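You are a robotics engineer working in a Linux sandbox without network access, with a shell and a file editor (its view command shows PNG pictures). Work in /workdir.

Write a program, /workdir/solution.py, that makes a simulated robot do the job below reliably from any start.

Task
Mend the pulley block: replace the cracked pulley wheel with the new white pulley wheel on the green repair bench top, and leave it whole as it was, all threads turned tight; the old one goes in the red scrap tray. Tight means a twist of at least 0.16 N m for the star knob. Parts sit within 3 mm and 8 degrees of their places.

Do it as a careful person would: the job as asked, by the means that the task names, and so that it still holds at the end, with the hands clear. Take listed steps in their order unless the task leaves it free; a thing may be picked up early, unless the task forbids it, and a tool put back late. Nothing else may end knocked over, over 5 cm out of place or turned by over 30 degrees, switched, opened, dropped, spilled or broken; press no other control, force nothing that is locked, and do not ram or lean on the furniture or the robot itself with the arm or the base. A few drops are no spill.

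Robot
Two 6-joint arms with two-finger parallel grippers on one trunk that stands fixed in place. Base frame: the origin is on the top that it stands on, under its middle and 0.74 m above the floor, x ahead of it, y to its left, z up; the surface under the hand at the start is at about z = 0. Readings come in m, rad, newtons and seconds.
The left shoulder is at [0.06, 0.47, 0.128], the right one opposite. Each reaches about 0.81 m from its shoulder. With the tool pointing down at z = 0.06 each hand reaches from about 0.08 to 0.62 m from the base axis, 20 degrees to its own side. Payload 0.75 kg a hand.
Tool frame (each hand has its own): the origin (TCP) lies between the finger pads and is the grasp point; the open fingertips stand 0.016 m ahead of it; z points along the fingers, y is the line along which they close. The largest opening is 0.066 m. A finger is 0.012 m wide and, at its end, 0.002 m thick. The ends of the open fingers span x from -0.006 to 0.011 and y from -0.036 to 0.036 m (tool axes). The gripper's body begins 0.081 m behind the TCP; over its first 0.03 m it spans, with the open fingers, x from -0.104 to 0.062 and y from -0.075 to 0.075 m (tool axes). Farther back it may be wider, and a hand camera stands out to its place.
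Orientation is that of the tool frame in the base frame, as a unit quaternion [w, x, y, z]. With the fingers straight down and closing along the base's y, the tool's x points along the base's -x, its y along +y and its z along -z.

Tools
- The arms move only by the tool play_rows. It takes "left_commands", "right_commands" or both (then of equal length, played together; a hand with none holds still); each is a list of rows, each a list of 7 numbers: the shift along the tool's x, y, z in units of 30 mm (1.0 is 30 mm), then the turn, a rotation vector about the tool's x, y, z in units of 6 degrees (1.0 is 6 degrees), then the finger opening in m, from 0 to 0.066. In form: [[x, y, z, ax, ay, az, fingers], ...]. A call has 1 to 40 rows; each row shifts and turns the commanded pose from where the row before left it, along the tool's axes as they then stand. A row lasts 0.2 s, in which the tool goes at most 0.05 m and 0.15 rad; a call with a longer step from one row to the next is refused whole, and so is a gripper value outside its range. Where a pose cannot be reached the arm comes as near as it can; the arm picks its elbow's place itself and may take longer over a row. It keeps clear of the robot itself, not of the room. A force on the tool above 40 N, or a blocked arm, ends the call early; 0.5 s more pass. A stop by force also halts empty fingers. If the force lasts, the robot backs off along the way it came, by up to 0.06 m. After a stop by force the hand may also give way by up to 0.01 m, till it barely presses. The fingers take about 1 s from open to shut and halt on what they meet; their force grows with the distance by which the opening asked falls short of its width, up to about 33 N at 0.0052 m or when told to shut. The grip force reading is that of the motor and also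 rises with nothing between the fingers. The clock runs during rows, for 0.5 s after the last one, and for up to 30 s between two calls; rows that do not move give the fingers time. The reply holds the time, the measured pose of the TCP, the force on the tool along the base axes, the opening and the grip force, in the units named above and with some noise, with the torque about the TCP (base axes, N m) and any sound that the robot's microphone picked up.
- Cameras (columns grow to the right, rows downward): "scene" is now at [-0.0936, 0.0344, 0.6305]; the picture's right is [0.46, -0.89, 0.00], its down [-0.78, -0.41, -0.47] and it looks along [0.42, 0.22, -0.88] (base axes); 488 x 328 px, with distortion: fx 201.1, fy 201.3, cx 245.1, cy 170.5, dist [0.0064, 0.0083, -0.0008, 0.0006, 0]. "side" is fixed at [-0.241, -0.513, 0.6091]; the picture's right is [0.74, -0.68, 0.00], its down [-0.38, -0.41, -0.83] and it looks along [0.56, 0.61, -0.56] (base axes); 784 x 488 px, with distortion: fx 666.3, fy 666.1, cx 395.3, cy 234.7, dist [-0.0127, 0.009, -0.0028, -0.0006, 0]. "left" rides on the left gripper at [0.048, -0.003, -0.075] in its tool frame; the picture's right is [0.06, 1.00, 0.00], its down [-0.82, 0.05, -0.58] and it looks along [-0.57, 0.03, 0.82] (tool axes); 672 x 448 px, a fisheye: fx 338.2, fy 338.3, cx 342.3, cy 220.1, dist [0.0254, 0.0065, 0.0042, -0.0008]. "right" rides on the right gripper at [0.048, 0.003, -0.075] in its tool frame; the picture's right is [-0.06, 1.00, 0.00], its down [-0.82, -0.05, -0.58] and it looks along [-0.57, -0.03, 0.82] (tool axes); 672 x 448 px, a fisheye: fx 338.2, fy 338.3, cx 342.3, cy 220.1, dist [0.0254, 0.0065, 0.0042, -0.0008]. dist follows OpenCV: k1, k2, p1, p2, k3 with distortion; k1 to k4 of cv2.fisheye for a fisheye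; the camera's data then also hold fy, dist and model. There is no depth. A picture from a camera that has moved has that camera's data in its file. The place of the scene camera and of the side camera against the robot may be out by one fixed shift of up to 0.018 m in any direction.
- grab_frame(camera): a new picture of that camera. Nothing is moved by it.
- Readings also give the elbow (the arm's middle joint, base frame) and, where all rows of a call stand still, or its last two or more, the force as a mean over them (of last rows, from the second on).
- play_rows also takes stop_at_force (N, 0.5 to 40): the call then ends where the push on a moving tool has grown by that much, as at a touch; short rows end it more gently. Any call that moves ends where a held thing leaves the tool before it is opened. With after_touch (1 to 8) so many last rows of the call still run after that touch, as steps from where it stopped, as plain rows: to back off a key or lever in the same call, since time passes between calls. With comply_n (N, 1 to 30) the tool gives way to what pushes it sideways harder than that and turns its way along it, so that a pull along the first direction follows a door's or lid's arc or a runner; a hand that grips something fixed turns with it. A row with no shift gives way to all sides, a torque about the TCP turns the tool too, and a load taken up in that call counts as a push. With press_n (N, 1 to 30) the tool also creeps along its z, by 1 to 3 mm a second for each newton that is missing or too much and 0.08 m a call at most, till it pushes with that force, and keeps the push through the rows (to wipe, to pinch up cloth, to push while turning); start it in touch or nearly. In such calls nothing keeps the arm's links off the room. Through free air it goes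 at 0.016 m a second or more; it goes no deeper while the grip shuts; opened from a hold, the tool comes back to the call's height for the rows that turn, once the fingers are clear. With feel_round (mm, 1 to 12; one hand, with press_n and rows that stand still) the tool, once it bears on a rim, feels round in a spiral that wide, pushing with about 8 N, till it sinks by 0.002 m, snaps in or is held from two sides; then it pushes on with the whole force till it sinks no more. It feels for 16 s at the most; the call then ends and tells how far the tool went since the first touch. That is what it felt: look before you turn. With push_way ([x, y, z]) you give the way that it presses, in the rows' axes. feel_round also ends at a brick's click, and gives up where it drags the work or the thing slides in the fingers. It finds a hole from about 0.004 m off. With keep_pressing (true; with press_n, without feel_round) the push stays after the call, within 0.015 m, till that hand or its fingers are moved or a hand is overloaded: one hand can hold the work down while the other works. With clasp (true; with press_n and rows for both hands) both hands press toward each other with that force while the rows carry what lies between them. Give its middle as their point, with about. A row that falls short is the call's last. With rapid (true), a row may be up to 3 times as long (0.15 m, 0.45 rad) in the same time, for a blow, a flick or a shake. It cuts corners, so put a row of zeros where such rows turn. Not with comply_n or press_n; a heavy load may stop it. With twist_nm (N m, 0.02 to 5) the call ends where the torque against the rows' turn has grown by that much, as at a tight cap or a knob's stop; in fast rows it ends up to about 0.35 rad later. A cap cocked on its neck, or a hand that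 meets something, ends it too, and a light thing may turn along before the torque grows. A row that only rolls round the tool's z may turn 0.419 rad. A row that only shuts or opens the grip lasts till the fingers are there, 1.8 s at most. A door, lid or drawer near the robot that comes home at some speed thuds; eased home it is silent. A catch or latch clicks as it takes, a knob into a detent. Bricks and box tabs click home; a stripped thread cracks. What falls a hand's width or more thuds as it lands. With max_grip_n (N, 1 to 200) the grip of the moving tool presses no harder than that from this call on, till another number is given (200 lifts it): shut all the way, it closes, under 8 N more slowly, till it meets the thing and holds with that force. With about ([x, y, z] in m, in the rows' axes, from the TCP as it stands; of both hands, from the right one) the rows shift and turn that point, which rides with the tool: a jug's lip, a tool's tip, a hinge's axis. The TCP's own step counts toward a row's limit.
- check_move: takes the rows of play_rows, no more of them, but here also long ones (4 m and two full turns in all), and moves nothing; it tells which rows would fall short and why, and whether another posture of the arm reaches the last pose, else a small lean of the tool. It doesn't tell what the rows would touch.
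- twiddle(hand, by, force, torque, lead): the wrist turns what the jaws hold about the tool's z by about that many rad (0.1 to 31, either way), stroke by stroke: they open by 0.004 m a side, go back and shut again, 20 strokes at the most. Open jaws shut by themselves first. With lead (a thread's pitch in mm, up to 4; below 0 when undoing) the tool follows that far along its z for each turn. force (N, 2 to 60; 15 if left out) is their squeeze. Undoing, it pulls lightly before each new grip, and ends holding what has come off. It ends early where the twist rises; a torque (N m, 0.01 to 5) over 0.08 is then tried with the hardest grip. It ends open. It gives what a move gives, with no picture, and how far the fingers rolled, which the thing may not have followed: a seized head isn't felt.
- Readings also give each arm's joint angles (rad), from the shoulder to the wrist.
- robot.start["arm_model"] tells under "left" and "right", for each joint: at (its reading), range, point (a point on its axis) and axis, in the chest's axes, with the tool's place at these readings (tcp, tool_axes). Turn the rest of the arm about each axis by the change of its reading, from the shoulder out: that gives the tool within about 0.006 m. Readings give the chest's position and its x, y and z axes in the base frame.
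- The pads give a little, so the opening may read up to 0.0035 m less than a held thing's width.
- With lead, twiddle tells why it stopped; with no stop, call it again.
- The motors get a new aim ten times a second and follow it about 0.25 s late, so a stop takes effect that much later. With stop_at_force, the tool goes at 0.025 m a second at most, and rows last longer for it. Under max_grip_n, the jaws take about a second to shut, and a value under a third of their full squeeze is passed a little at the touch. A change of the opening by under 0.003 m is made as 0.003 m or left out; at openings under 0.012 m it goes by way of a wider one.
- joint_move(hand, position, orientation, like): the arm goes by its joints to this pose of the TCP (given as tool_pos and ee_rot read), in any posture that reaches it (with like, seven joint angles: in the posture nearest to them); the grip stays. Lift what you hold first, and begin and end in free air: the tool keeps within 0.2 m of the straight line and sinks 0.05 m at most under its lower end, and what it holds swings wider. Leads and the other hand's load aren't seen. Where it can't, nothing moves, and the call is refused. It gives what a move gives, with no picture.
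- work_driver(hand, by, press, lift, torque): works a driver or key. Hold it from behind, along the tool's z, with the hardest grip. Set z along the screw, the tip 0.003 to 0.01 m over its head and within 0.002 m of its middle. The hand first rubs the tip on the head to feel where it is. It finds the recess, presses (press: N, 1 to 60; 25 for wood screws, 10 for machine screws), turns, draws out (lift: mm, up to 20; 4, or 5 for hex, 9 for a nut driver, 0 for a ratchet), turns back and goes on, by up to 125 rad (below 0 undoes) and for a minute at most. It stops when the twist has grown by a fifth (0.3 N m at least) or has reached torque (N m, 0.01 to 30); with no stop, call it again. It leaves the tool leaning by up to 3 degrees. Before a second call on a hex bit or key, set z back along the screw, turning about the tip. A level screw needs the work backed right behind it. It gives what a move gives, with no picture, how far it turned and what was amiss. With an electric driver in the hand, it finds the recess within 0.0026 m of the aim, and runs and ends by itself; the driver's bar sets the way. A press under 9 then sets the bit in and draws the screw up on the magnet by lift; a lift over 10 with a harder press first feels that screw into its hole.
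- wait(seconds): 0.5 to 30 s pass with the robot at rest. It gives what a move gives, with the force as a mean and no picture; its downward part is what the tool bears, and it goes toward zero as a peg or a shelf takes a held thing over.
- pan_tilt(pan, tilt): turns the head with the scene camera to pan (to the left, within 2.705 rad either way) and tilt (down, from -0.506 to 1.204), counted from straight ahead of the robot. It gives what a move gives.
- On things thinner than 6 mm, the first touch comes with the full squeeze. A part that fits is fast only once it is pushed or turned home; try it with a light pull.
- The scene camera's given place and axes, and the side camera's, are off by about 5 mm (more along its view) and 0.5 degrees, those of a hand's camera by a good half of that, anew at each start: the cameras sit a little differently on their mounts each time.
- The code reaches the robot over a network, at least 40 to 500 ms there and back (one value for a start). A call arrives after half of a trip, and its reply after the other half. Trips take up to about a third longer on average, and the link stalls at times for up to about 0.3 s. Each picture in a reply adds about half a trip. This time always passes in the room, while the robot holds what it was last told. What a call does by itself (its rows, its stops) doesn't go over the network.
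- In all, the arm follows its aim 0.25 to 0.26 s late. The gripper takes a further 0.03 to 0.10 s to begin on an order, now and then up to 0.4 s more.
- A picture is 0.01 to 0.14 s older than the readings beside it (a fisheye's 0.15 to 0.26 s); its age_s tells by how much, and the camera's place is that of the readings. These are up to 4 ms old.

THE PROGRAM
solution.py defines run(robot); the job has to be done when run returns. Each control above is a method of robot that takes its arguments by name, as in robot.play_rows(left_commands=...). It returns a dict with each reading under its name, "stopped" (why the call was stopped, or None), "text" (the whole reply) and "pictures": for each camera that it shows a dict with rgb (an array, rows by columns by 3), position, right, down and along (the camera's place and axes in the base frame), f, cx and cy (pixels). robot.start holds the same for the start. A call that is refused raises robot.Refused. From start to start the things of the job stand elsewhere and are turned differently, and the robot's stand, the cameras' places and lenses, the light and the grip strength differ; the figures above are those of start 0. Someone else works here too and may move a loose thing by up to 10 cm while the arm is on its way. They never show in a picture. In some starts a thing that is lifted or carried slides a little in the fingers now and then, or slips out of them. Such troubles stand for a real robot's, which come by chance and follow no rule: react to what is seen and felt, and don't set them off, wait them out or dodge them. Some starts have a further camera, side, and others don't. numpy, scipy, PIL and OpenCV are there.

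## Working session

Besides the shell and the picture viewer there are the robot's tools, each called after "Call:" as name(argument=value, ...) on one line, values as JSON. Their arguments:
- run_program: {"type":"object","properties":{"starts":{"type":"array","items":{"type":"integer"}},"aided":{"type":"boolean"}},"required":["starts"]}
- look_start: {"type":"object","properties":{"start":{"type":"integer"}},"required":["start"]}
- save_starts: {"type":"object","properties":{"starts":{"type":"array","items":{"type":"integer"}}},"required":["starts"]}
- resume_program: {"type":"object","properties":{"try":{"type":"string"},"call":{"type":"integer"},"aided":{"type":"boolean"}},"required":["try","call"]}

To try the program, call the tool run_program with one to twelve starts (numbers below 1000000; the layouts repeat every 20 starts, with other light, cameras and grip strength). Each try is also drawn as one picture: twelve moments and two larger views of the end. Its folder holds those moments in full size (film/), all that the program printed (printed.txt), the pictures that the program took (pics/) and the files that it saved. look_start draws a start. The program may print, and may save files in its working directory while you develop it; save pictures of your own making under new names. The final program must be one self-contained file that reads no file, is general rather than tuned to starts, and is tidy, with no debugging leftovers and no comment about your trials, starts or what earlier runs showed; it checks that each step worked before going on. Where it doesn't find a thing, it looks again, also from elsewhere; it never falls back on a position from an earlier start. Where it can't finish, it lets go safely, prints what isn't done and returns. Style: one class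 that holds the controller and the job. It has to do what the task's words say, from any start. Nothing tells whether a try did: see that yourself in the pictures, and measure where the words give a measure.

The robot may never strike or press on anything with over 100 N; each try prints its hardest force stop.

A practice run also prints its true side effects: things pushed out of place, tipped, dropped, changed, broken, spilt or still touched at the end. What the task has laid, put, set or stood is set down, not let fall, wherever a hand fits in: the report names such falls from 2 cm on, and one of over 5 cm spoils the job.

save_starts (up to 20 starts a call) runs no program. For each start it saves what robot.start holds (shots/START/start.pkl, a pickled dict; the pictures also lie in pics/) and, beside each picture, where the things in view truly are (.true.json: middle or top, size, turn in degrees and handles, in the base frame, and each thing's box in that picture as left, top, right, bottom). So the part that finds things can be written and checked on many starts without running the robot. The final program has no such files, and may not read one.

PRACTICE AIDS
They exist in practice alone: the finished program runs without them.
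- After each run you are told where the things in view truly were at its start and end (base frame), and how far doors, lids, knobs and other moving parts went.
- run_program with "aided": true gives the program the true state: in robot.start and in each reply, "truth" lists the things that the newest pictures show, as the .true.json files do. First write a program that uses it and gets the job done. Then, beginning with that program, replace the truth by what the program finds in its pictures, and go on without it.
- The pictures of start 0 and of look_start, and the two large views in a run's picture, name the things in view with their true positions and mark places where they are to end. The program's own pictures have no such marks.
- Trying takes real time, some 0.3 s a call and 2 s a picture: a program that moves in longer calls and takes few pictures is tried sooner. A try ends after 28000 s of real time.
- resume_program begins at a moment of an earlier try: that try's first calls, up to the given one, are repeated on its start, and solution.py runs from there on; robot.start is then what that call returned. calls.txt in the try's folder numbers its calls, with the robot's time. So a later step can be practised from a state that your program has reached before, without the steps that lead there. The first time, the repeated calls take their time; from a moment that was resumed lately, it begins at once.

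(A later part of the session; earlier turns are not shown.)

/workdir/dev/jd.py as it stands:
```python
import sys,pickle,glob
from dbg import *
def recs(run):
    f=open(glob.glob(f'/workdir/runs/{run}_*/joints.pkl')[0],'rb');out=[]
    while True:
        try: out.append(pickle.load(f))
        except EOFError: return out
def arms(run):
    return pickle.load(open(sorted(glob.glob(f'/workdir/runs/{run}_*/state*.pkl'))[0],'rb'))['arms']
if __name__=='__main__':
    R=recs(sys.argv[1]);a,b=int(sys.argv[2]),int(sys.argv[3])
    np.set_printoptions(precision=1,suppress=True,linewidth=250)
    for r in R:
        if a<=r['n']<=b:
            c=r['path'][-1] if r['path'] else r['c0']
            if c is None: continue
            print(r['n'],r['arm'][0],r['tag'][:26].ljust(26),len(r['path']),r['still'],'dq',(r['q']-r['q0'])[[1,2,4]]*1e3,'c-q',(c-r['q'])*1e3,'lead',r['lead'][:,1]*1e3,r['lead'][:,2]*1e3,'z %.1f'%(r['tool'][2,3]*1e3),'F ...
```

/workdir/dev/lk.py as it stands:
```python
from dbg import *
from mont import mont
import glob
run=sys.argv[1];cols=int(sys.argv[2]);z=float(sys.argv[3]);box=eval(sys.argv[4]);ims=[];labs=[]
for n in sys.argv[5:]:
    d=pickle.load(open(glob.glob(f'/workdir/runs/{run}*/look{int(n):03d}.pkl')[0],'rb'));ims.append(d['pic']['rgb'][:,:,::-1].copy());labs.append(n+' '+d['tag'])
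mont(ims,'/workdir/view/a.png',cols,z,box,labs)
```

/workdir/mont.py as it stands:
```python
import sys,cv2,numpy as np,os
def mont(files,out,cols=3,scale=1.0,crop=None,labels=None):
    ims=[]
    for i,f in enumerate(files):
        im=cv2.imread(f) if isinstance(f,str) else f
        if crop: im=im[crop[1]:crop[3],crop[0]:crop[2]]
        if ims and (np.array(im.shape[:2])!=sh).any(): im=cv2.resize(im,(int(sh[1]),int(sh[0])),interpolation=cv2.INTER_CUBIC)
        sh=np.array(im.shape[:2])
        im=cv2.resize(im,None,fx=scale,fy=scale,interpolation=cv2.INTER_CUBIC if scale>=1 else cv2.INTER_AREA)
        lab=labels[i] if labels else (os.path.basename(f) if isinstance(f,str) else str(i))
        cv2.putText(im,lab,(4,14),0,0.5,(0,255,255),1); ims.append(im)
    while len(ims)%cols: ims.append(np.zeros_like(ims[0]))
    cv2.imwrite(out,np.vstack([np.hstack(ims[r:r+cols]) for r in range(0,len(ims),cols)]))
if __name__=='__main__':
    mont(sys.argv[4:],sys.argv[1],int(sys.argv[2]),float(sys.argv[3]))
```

```bash
cd /workdir/dev && python3 lk.py 014 3 1.3 "(170,60,510,400)" 51 55 57 59 63 99; python3 jd.py 014 46 66 | cut -c1-200; sed -n 47,53p ../runs/014_start28/texts.txt
```

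```text
46 l play:roll:stroke           14 1 dq [ 0.1 -1.4  0.6] c-q [  0.5 -13.4  -7.1   1.    1.4  10.1] lead [-26.6  -4.7] [-13.6  -4.8] z 104.4 F [0.7, -1.4, 1.0]
47 l play:grip:close_on         1 1 dq [ 0.4 -0.6 -0.6] c-q [  1.2 -16.   -8.6   0.7   1.1   7. ] lead [-26.6  -4.7] [-13.6  -4.8] z 104.4 F [-1.0, 2.2, -1.2]
48 l play:move:mv               2 2 dq [-0.6 -9.  12.2] c-q [  1.8 -30.6 -14.7  -0.1   6.7   3.3] lead [-26.6  -4.7] [-13.6  -4.8] z 107.3 F [1.7, -2.4, -3.4]
49 l play:move:rise             2 2 dq [ -7.1 -17.3  26.1] c-q [  1.2 -29.1 -19.6   0.7  10.8   1.8] lead [-26.6  -4.7] [-13.6  -4.7] z 115.5 F [-0.7, 0.2, -3.1]
50 l play:move:travel           23 2 dq [-159.9  424.7 -265. ] c-q [ 3.7 -5.3 -2.4  1.5  1.3  3.2] lead [-28.7  -4.7] [-17.6  -4.8] z 64.3 F [0.3, -1.0, 2.1]
52 l play:move:set_down         5 2 dq [ 41.5  42.4 -97.9] c-q [ 5.4 11.4  5.8  0.6 -8.2 14.3] lead [-28.5  -4.9] [-16.8  -3.8] z 37.8 F [1.2, 2.1, 19.0]
53 l play:move:rise             6 2 dq [-57.4 -48.4 107.1] c-q [  1.2 -28.5 -14.8   0.3   5.4   1.6] lead [-28.5  -4.9] [-16.8  -3.8] z 71.9 F [0.5, -1.4, -4.2]
54 l play:move:travel           3 2 dq [ 15.7   9.1 -11.3] c-q [ 1.7 -5.6 -4.4  2.   4.   7.5] lead [-28.5  -4.9] [-15.6  -3.6] z 63.5 F [0.1, -0.5, 1.6]
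56 l play:move:travel           6 2 dq [-131.3  175.8  -47. ] c-q [  1.6 -24.6  -4.1   0.1   4.8   9.8] lead [-28.5  -5.1] [-15.6  -3.9] z 65.0 F [1.1, -6.0, -0.8]
58 l play:move:travel           14 2 dq [-182.9  218.8  -31.6] c-q [ 3.8  1.8 -4.6  2.   0.2  1.1] lead [-26.2  -4.5] [-14.7  -3.6] z 65.4 F [0.5, -0.2, 3.3]
60 l play:move:set_down         5 2 dq [  67.6   50.5 -132.4] c-q [ 4.2 15.8  1.4  1.3 -4.3  9.6] lead [-24.9  -0.6] [-14.3  -4.1] z 35.0 F [0.8, 4.9, 21.1]
61 l play:move:rise             7 2 dq [-90.3 -52.8 137.3] c-q [  0.6 -17.7 -18.9   0.9   8.4   4.5] lead [-24.9  -0.7] [-14.3  -4.1] z 72.1 F [-0.2, -0.2, -3.2]
62 l play:move:travel           3 2 dq [31.7  2.6 -8.3] c-q [ 4.9 -3.6 -5.3  1.6  1.7 11.6] lead [-21.3  -0.3] [-17.3  -4.3] z 62.8 F [0.3, -0.5, 2.1]
64 l play:move:set_down         3 2 dq [ 57.1  31.4 -93.8] c-q [ 4.9 -5.1 -0.7  1.1 -0.4  2.3] lead [-21.4  -1.5] [-17.3  -4.6] z 39.7 F [0.0, -0.6, 2.6]
65 l play:move:set_down         2 2 dq [ 10.6   8.2 -24.3] c-q [ 4.   0.6  0.2  1.2 -1.4  7. ] lead [-21.4  -1.5] [-17.3  -4.6] z 34.9 F [-0.2, -0.3, 12.4]
66 l play:let_go:park           1 0 dq [-0.2 -0.2 -0.2] c-q [  0.5 -11.3 -10.8   0.9   4.8   5.5] lead [-21.4  -1.5] [-17.3  -4.6] z 35.0 F [-0.9, 0.7, 0.3]
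47 play_rows {'max_grip_n': 20} t=126.0 stopped=None []
48 play_rows {} t=127.4 stopped=None []
49 play_rows {} t=128.8 stopped=None []
50 play_rows {} t=134.5 stopped=None []
51 grab_frame {'camera': 'left'} t=None stopped=None []
52 play_rows {} t=137.2 stopped=None []
53 play_rows {} t=139.4 stopped=None []
```

View /workdir/view/a.png

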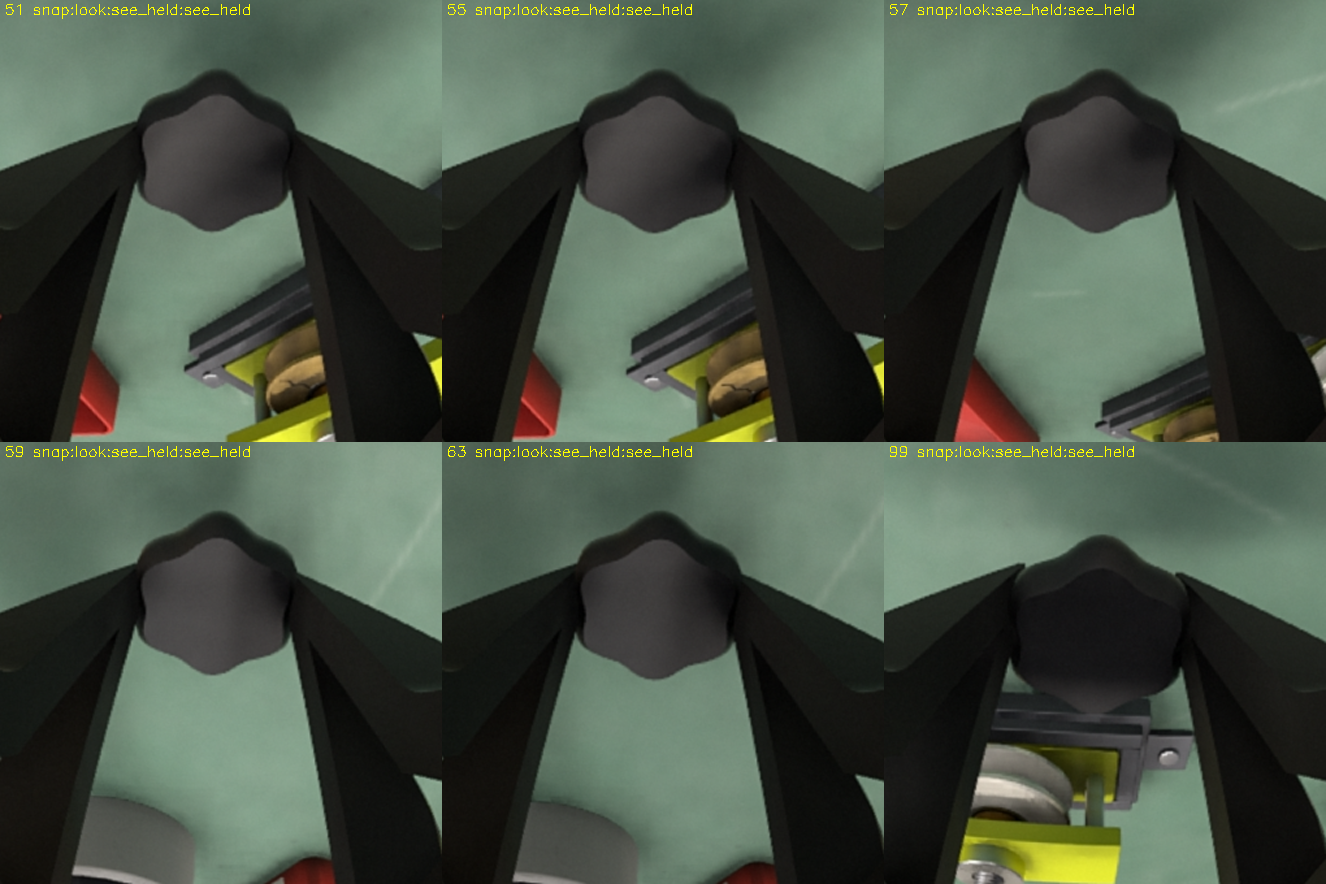

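```bash
cd /workdir && wc -l job.py && sed -n 1,420p job.py
```

```text
1490 job.py
"""Mends the pulley block: takes it apart, swaps the cracked wheel and builds it up again.

Lengths are in metres and angles in radians. The world frame is the block's own: its origin lies on the bench
under the block's middle, y runs along the block and z points up. Poses are 4x4 matrices.
"""
from types import SimpleNamespace

import cv2
import numpy as np
from numpy.linalg import inv, norm, solve
from scipy.ndimage import distance_transform_edt, gaussian_filter1d, maximum_filter1d
from scipy.spatial.transform import Rotation

JOINTS = [0, 1, 3, 4, 5, 6]
# How far a joint's command lies from its reading at the start, and while the joint falls or rises.
SAG = np.array([0, -8, -7, 0, 0, 0]) * 1e-3
LEADS = np.array([[-3, -26, -15, -2, -3, -4], [3, -3, -2, 2, 3, 4]]) * 1e-3
OPEN = 0.066
TIP = 0.016
PAD_X = 0.004
AXLE_Y = 0.0431
AXLE_TOP = 0.082
TRAY_FLOOR = 0.004
LOBE = np.pi / 3
STROKE = 5 * LOBE
# The knobs' thread: advance for each radian, and the turn from catching to seating.
LEAD = 0.0015 / (2 * np.pi)
THREAD = 6.05 * 2 * np.pi
TIGHT = 0.3
NUDGES = 0.0015 * np.array([(0, 0), (0, 1), (0, -1), (1, 0), (-1, 0)])
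# Each material's colour, and how far it strays in yellowness, greenness and log brightness.
COLOURS = dict(
    bench=((95, 126, 110), (0.09, 0.075, 0.35)), lime=((145, 160, 24), (0.35, 0.2, 0.3)),
    cradle=((62, 62, 70), (0.12, 0.08, 0.15)), black=((52, 52, 56), (0.12, 0.08, 0.15)),
    white=((220, 220, 218), (0.1, 0.08, 0.09)), brown=((135, 100, 45), (0.2, 0.15, 0.2)),
    brass=((150, 105, 35), (0.3, 0.2, 0.3)), steel=((170, 170, 175), (0.12, 0.07, 0.2)),
    red=((185, 50, 50), (0.25, 0.35, 0.3)))
MATERIALS = list(COLOURS)


def pose(shift=(0, 0, 0), turn=(0, 0, 0)):
    T = np.eye(4)
    T[:3, :3] = cv2.Rodrigues(np.array(turn, float))[0]
    T[:3, 3] = shift
    return T


def twist(T):
    return np.r_[T[:3, 3], Rotation.from_matrix(T[:3, :3]).as_rotvec()]


def apply(T, points):
    return points @ T[:3, :3].T + T[:3, 3]


def downward(place, yaw):
    """Pose of a tool that points straight down."""
    return pose(place, (0, 0, yaw)) @ np.diag([-1.0, 1, -1, 1])


def raised(T, height):
    return pose((0, 0, height)) @ T


def heading(T):
    """Yaw of a part, or of a tool that points down."""
    return np.arctan2(-T[0, 1], T[1, 1])


def gap(A, B):
    """Shift and turn, along the world's axes, that take pose B to pose A."""
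    return np.r_[A[:3, 3] - B[:3, 3], Rotation.from_matrix(A[:3, :3] @ B[:3, :3].T).as_rotvec()]


def jacobian(f, x, step=1e-6):
    r = f(x)
    return r, np.array([(f(x + e) - r) / step for e in np.eye(len(x)) * step]).T


def camera_pose(pic):
    T = pose(pic['position'])
    T[:3, :3] = Rotation.from_matrix(np.array([pic['right'], pic['down'], pic['along']]).T).as_matrix()
    return T


def project(pic, P):
    """Pixels of points given in the camera's frame."""
    d = pic['dist']
    if pic['model'] == 'fisheye':
        r = np.hypot(P[..., 0], P[..., 1]) + 1e-12
        t = np.arctan2(r, P[..., 2])
        t2 = t * t
        s = t * (1 + t2 * (d[0] + t2 * (d[1] + t2 * (d[2] + t2 * d[3])))) / r
        x, y = P[..., 0] * s, P[..., 1] * s
    else:
        a, b = P[..., 0] / P[..., 2], P[..., 1] / P[..., 2]
        r2 = a * a + b * b
        s = 1 + r2 * (d[0] + r2 * (d[1] + r2 * d[4]))
        x = a * s + 2 * d[2] * a * b + d[3] * (r2 + 2 * a * a)
        y = b * s + d[2] * (r2 + 2 * b * b) + 2 * d[3] * a * b
    return np.stack([pic['f'] * x + pic['cx'], pic['fy'] * y + pic['cy']], -1)


def rays(pic, pixels):
    """Unit rays, in the camera's frame, through these pixels."""
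    K = np.array([[pic['f'], 0, pic['cx']], [0, pic['fy'], pic['cy']], [0, 0, 1]])
    undo = cv2.fisheye.undistortPoints if pic['model'] == 'fisheye' else cv2.undistortPoints
    xy = undo(np.asarray(pixels, float).reshape(-1, 1, 2), K, np.array(pic['dist'], float)).reshape(-1, 2)
    D = np.c_[xy, np.ones(len(xy))]
    return D / norm(D, axis=1)[:, None]


def sample(image, pixels):
    grid = pixels.reshape(len(pixels), -1, 2).astype(np.float32)
    values = cv2.remap(image, grid, None, cv2.INTER_LINEAR, borderMode=cv2.BORDER_REPLICATE)
    return values.reshape(*pixels.shape[:-1], -1)


def tint(rgb):
    """Colour as yellowness, greenness and log brightness."""
    rgb = np.asarray(rgb, np.float32)
    level = rgb.mean(-1) + 20
    return np.stack([(rgb[..., 1] - rgb[..., 2]) / level, (rgb[..., 1] - rgb[..., 0]) / level,
                     0.35 * np.log(level)], -1)


TINTS = tint([colour for colour, _ in COLOURS.values()])


def looks_like(pic, material):
    """The pixels that have this material's colour."""
    return (((pic['tint'] - TINTS[MATERIALS.index(material)]) / COLOURS[material][1]) ** 2).sum(-1) < 4.5


def balanced(pic):
    """The picture with its colour cast and exposure evened out on the bench's green."""
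    rgb = pic['rgb'].astype(np.float32)
    green = (abs(tint(cv2.blur(rgb, (3, 3)))[..., :2] - [0.12, 0.27]) < [0.2, 0.14]).all(-1)
    if green.mean() > 0.03:
        rgb *= COLOURS['bench'][0] / np.median(rgb[green], 0)
    smooth = cv2.GaussianBlur(np.sqrt(rgb), (0, 0), 1.3)
    slopes = np.dstack([cv2.Sobel(smooth, -1, 1, 0, scale=1 / 8), cv2.Sobel(smooth, -1, 0, 1, scale=1 / 8)])
    return dict(pic, rgb=rgb, tint=tint(cv2.GaussianBlur(rgb, (0, 0), 0.7)), slopes=slopes)


def solid(kind, a, b, z0, z1, material, at=(0, 0, 0), edges=True, hole=0.0):
    """A box of half sides a and b, a cylinder of radius a, or a star whose six lobes stand out from radius a
    by b; from height z0 to z1."""
    return SimpleNamespace(kind=kind, a=a, b=b, z0=z0, z1=z1, material=MATERIALS.index(material), T=pose(at),
                           edges=edges, hole=hole)


def placed(T, solids):
    return [SimpleNamespace(**{**vars(s), 'T': T @ s.T}) for s in solids]


def rings(material, *circles, at=(0, 0, 0)):
    """Round edges, each given by its radius and height."""
    return [solid('cyl', radius, 0, z, z, material, at) for radius, z in circles]


def grown(s, margin):
    return SimpleNamespace(**{**vars(s), 'a': s.a + margin, 'b': s.b + margin * (s.kind == 'box')})


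def wheel_shape(material):
    return rings(material, (0.0295, 0.0013), (0.0294, 0.0165), (0.0111, 0.0177), (0.0086, 0.0177)) + [
        solid('cyl', 0.029, 0, 0.0013, 0.0023, material, edges=False), solid('cyl', 0.023, 0, 0.002, 0.016, material, edges=False),
        solid('cyl', 0.0292, 0, 0.0155, 0.0164, material, edges=False, hole=0.0125)]


def collar_shape(material, radius):
    return rings(material, (radius, 0.0003), (radius - 0.0004, 0.008), (0.0061, 0.008)) + [
        solid('cyl', radius - 0.0004, 0, 0, 0.0079, material, edges=False, hole=0.0061)]


SHAPES = dict(
    knob=[*rings('black', (0.0105, 0)), solid('cyl', 0.0105, 0, 0, 0.016, 'black'),
          solid('star', 0.0198, 0.0013, 0.0193, 0.0193, 'black'), solid('star', 0.0171, 0.0013, 0.027, 0.027, 'black'),
          solid('star', 0.0167, 0.0013, 0.0193, 0.0268, 'black', edges=False),
          solid('star', 0.0195, 0.0013, 0.019, 0.0192, 'black', edges=False)],
    cover=[solid('cyl', 0.0061, 0, 0.008, 0.008, 'lime', (x, 0, 0)) for x in (-AXLE_Y, AXLE_Y)]
    + [solid('box', 0.09, 0.016, 0.0002, 0.008, 'lime')],
    washer=collar_shape('steel', 0.013), spacer=collar_shape('brass', 0.01),
    wheel=wheel_shape('white'), cracked=wheel_shape('brown'),
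    tray=[solid('box', 0.0625, 0.0625, 0.032, 0.032, 'red'), solid('box', 0.06, 0.06, 0, TRAY_FLOOR, 'red', edges=False)]
    + [solid('box', a, b, 0, 0.0318, 'red', (x, y, 0), False) for k in (-0.061, 0.061)
       for a, b, x, y in ((0.0015, 0.0625, k, 0), (0.0625, 0.0015, 0, k))],
    plate=[solid('box', 0.0179, 0.0899, 0.018, 0.0196, 'lime')])
CRADLE = [solid('box', 0.0302, 0.1022, 0, 0.0116, 'cradle'), solid('box', 0.0265, 0.0985, 0.0116, 0.018, 'cradle')]
for _end in (-1, 1):
    CRADLE += [solid('box', 0.0112, 0.0093, 0, 0.0047, 'cradle', (0, 0.115 * _end, 0)),
               solid('cyl', 0.0045, 0, 0.0047, 0.006, 'white', (0, 0.115 * _end, 0), False)]
    SHAPES['plate'] += [solid('cyl', 0.004, 0, 0.02, 0.054, 'steel', (0, 0.081 * _end, 0), False),
                        solid('cyl', 0.01, 0, 0.02, 0.028, 'brass', (0, AXLE_Y * _end, 0), False),
                        solid('cyl', 0.0049, 0, 0.028, 0.081, 'steel', (0, AXLE_Y * _end, 0)),
                        *rings('steel', (0.0041, AXLE_TOP), (0.005, 0.0811), at=(0, AXLE_Y * _end, 0))]
FACES = {kind: solids[-1] for kind, solids in SHAPES.items()}
FACES['knob'] = solid('star', 0.019, 0.0013, 0, 0.026, 'black')
FACES['tray'] = solid('box', 0.0625, 0.0625, 0, 0.026, 'red')
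YAW_SEARCH = dict(knob=(LOBE / 2, 0.075), cover=(0.06, 0.012), tray=(0.06, 0.02))


def grip_on(opening, width, height=0.018, offset=PAD_X, symmetry=np.pi / 12):
    """How a part is taken: across its own y, the TCP this high over its foot and this far off its axis."""
    return SimpleNamespace(opening=opening, width=width, symmetry=symmetry,
                           tool=downward((0, 0, height), 0) @ pose((-offset, 0, 0)))


GRIPS = dict(knob=grip_on(0.05, 0.0347, 0.024, 0, np.pi / 3), washer=grip_on(0.042, 0.0252),
             cover=grip_on(0.048, 0.0312, symmetry=np.pi), spacer=grip_on(0.036, 0.0192),
             wheel=grip_on(OPEN, 0.0562), cracked=grip_on(OPEN, 0.0562))


def cast(solids, origin, D):
    """Distance to, and index of, the first solid on each ray; index -1 is the bench."""
    with np.errstate(all='ignore'):
        best = np.where(D[:, 2] < 0, -origin[2] / D[:, 2], 9.0)
        who = np.full(len(D), -1)
        for i, s in enumerate(solids):
            o, d = (origin - s.T[:3, 3]) @ s.T[:3, :3], D @ s.T[:3, :3]
            slabs = [(2, s.z0, s.z1)] + ([(0, -s.a, s.a), (1, -s.b, s.b)] if s.kind == 'box' else [])
            near, far = -np.inf, np.inf
            for k, low, high in slabs:
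                t0, t1 = (low - o[k]) / d[:, k], (high - o[k]) / d[:, k]
                near, far = np.maximum(near, np.minimum(t0, t1)), np.minimum(far, np.maximum(t0, t1))
            if s.kind == 'star':
                levels = (np.linspace(s.z0, s.z1, 4)[:, None] - o[2]) / d[:, 2]
                near = np.where(covers(s, o + levels[..., None] * d), levels, np.inf).min(0)
                far = near + 1e-4
            elif s.kind == 'cyl':
                A, B = d[:, 0] ** 2 + d[:, 1] ** 2, d[:, :2] @ o[:2]
                root = np.sqrt(B * B - A * (o[:2] @ o[:2] - s.a ** 2))
                near, far = np.maximum(near, (-B - root) / A), np.minimum(far, (-B + root) / A)
            hit = (near < far) & (near > 0) & (near < best)
            best = np.where(hit, near, best)
            who[hit] = i
    return best, who


def shadow(pic, camera, solids):
    """The pixels that these solids cover."""
    rows, columns = pic['rgb'].shape[:2]
    grid = np.mgrid[1.5:rows:4, 1.5:columns:4][::-1]
    who = cast(solids, camera[:3, 3], rays(pic, grid.reshape(2, -1).T) @ camera[:3, :3].T)[1]
    return np.kron(who.reshape(grid.shape[1:]) >= 0, np.ones((4, 4), bool))[:rows, :columns]


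def outline(s, eye, step=0.0015):
    """Points on a solid's edges as seen from the eye, and the edges' directions there: a box's twelve edges
    but the short ones, the rim of a flat round solid, or the two sides of a tall one."""
    if s.kind != 'box' and s.z0 == s.z1:
        angle = np.linspace(0, 2 * np.pi, max(30, int(6.28 * s.a / step)), endpoint=False)
        rim, ahead = ((s.a + s.b * np.cos(6 * t))[:, None] * np.c_[np.cos(t), np.sin(t), 0 * t] + [0, 0, s.z1]
                      for t in (angle, angle + 1e-4))
        return apply(s.T, rim), (ahead - rim) / norm(ahead - rim, axis=1)[:, None] @ s.T[:3, :3].T
    if s.kind == 'box':
        corners = np.array([(-1, -1), (1, -1), (1, 1), (-1, 1)]) * [s.a, s.b]
        lines = [((*corners[k - 1], z), (*corners[k], z)) for k in range(4) for z in {s.z0, s.z1}]
    else:
        o = (eye - s.T[:3, 3]) @ s.T[:3, :3]
        sides = np.arctan2(o[1], o[0]) + np.array([-1, 1]) * np.arccos(min(s.a / np.hypot(*o[:2]), 1))
        corners, lines = s.a * np.c_[np.cos(sides), np.sin(sides)], []
    lines += [((*c, s.z0), (*c, s.z1)) for c in corners if s.z1 - s.z0 > 0.005]
    points, tangents = [], []
    for start, end in np.array(lines):
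        length = norm(end - start)
        along = np.linspace(0.002, length - 0.002, max(2, int(length / (1.3 * step))))[:, None]
        points.append(start + along * (end - start) / length)
        tangents.append(np.tile((end - start) / length, (len(along), 1)))
    return apply(s.T, np.vstack(points)), np.vstack(tangents) @ s.T[:3, :3].T


def normals(pic, camera, points, tangents):
    """Pixels of edge points, and the edges' normals in the picture."""
    into = inv(camera)
    pixels = project(pic, apply(into, points))
    along = project(pic, apply(into, points + 1e-4 * tangents)) - pixels
    return pixels, along[:, ::-1] * [1, -1] / (norm(along, axis=1)[:, None] + 1e-12)


def profiles(pic, pixels, normal, offsets):
    """The picture's colours across edge points."""
    across = pixels[:, None, None] + offsets[None, :, None, None] * normal[:, None, None]
    along = np.array([-1.5, 0, 1.5])[None, None, :, None] * (normal[:, ::-1] * [1, -1])[:, None, None]
    return sample(pic['rgb'].astype(np.float32), across + along).mean(2)


def refine_edge(colours, offsets, index):
    """Offset of the steepest colour step near each index, and whether there is one."""
    row = np.arange(len(index))
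    step = colours[row, index + 5] - colours[row, index - 5]
    slope = gaussian_filter1d(np.einsum('nsk,nk->ns', colours, step), 1.5, axis=1, order=1)
    peak = np.where(abs(np.arange(len(offsets)) - index[:, None]) <= 4, slope, -1e9).argmax(1)
    a, b, c = slope[row, peak - 1], slope[row, peak], slope[row, peak + 1]
    return offsets[peak] + 0.25 * (a - c) / np.minimum(a - 2 * b + c, -1e-6), (b >= a) & (b >= c)


def match_edges(pic, camera, solids, wanted, reach, hidden):
    """Finds in the picture the visible edges of the solids with the wanted indices."""
    eye = camera[:3, 3]
    found = [(*outline(solids[i], eye), i) for i in wanted if solids[i].edges]
    points, tangents = np.vstack([f[0] for f in found]), np.vstack([f[1] for f in found])
    owner = np.concatenate([np.full(len(f[0]), f[2]) for f in found])
    pixels, normal = normals(pic, camera, points, tangents)
    keep = inside(pixels, hidden)
    if keep.sum() < 8:
        return None
    points, owner, pixels, normal = points[keep], owner[keep], pixels[keep], normal[keep]
    beside = pixels + np.array([-2.5, -0.3, 0.3, 2.5])[:, None, None] * normal
    depth, who = (v.reshape(4, -1) for v in cast(solids, eye, rays(pic, beside) @ camera[:3, :3].T))
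    material = np.array([s.material for s in solids] + [0])[who]
    distance = norm(points - eye, axis=1)
    keep = ((who[1:3] == owner) & (abs(depth[1:3] - distance) < 0.003)).any(0) & (depth[1:3].min(0) > distance - 0.003)
    keep &= (material[0] == material[1]) & (material[1] != material[2]) & (material[2] == material[3])
    if keep.sum() < 8:
        return None
    points, pixels, normal = points[keep], pixels[keep], normal[keep]
    before, after = TINTS[material[1, keep]][:, None], TINTS[material[2, keep]][:, None]
    offsets = np.arange(-reach - 4, reach + 4.01, 0.5)
    colours = profiles(pic, pixels, normal, offsets)
    tints, step = tint(colours), after - before
    rise = 7 * gaussian_filter1d((tints * step).sum(2) / (step * step).sum(2), 2.0, axis=1, order=1)
    odd = sum(norm((np.roll(tints, k, 1) - t) * [1, 1, 0.5], axis=2) for k, t in ((6, before), (-6, after)))
    score = np.minimum(rise, 0.8) * np.exp(-0.5 * (offsets / (reach + 1)) ** 2 - (odd / 0.9) ** 2) + 1e-3 * rise
    score[:, :8] = score[:, -8:] = -1
    offset, good = refine_edge(colours, offsets, score.argmax(1))
    good &= score.max(1) > 0.12
    return SimpleNamespace(points=points[good], normal=normal[good], tried=len(points),
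                           pixels=(pixels + offset[:, None] * normal)[good])


def misfit(pic, camera, points, edges):
    return ((project(pic, apply(inv(camera), points)) - edges.pixels) * edges.normal).sum(1)


def robust_step(residuals, x, prior, scale):
    """Gauss-Newton steps on edge residuals; gives the parameters, their information and the residuals."""
    for _ in range(4):
        r, J = jacobian(residuals, x)
        weight = 1.3 / (1 + (r / scale) ** 2)
        information = J.T @ (J * weight[:, None])
        x = x - solve(information + prior, J.T @ (weight * r) + prior @ x)
    return x, information, residuals(x)


def inside(pixels, hidden):
    """Which pixels lie in the picture and are not hidden."""
    size = np.array(hidden.shape[::-1])
    column, row = np.moveaxis(pixels.clip(0, size - 1).astype(int), -1, 0)
    return ((pixels > 4) & (pixels < size - 5)).all(-1) & ~hidden[row, column]


def rims(own, others, eye):
    """The points on the edges of these solids that the eye can see, and the edges' directions there."""
    points, tangents = map(np.vstack, zip(*(outline(s, eye) for s in own if s.edges)))
    distance = norm(points - eye, axis=1)
    seen = cast(own + others, eye, (points - eye) / distance[:, None])[0] > distance - 0.0008
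    return points[seen], tangents[seen]


def edge_scores(view, solids, T, poses):
    """How much of their outline the solids show in the picture at each of these poses near T."""
    points, tangents = rims(solids, placed(inv(T), view.solids), apply(inv(T), view.camera[:3, 3]))
    if len(points) < 10:
        return np.zeros(len(poses))
    step = 1 + len(points) // 120
    into = inv(view.camera) @ poses
    pixels, ahead = (project(view.pic, np.einsum('gjk,nk->gnj', into[:, :3, :3], p[::step]) + into[:, None, :3, 3])
                     for p in (points, points + 1e-4 * tangents))
    along = (ahead - pixels) / (norm(ahead - pixels, axis=-1, keepdims=True) + 1e-12)
    slopes = np.stack([sample(view.pic['slopes'][..., k:k + 3], pixels) for k in (0, 3)], -1)
    across, lengthwise = (norm(np.einsum('gnck,gnk->gnc', slopes, d), axis=-1) for d in (along[..., ::-1] * [1, -1], along))
    strength = np.tanh(((across - 1.5 * lengthwise) / 0.6).clip(0))
    return np.where(inside(pixels, view.hidden), strength, 0.2).mean(1)


def match_rims(view, own, reach):
    """Finds, for each visible edge point of these solids, the strongest colour step near it."""
    points, tangents = rims(own, view.solids, view.camera[:3, 3])
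    pixels, normal = normals(view.pic, view.camera, points, tangents)
    keep = inside(pixels, view.hidden)
    if keep.sum() < 10:
        return None
    points, pixels, normal = points[keep], pixels[keep], normal[keep]
    offsets = np.arange(-reach - 4, reach + 4.01, 0.5)
    colours = profiles(view.pic, pixels, normal, offsets)
    slope = 2 * norm(gaussian_filter1d(np.sqrt(colours), 1.5, axis=1, order=1), axis=2)
    score = (slope * np.exp(-0.5 * (offsets / reach) ** 2))[:, 8:-8]
    offset, good = refine_edge(colours, offsets, score.argmax(1) + 8)
    good &= score.max(1) > 0.3
    return SimpleNamespace(points=points[good], normal=normal[good], tried=len(points),
                           pixels=(pixels + offset[:, None] * normal)[good])


def poses_about(T, spans, steps):
    """T, and a lattice of poses shifted and turned along its own axes."""
    lattice = np.stack(np.meshgrid(*(np.arange(-round(span / step), round(span / step) + 1) * step
                                     for span, step in zip(spans, steps))), -1).reshape(-1, 6)
    moves = np.tile(np.eye(4), (len(lattice) + 1, 1, 1))
    moves[1:, :3, 3], moves[1:, :3, :3] = lattice[:, :3], Rotation.from_rotvec(lattice[:, 3:]).as_matrix()
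    return T @ moves


def fit_rims(view, solids, T, spread):
    """The pose near T at which the solids' edges lie on the picture's, and the share of them that do."""
    x, prior = np.zeros(6), np.diag(np.maximum(spread, 1e-6) ** -2.0)
    for reach in (2.5, 2, 1.5):
        now = T @ pose(x[:3], x[3:])
        edges = match_rims(view, placed(now, solids), reach)
        if edges is None or len(edges.points) < 12:
            return T, 0.0
        points = apply(inv(now), edges.points)
        x, _, r = robust_step(lambda v: misfit(view.pic, view.camera, apply(T @ pose(v[:3], v[3:]), points), edges),
                              x, prior, 0.3 * reach)
    return T @ pose(x[:3], x[3:]), (abs(r) < 0.9).sum() / max(30, edges.tried)


def best_pose(view, solids, T, spans, steps, spread):
    """Tries a lattice of poses about T, and fits the best of them to the picture."""
```

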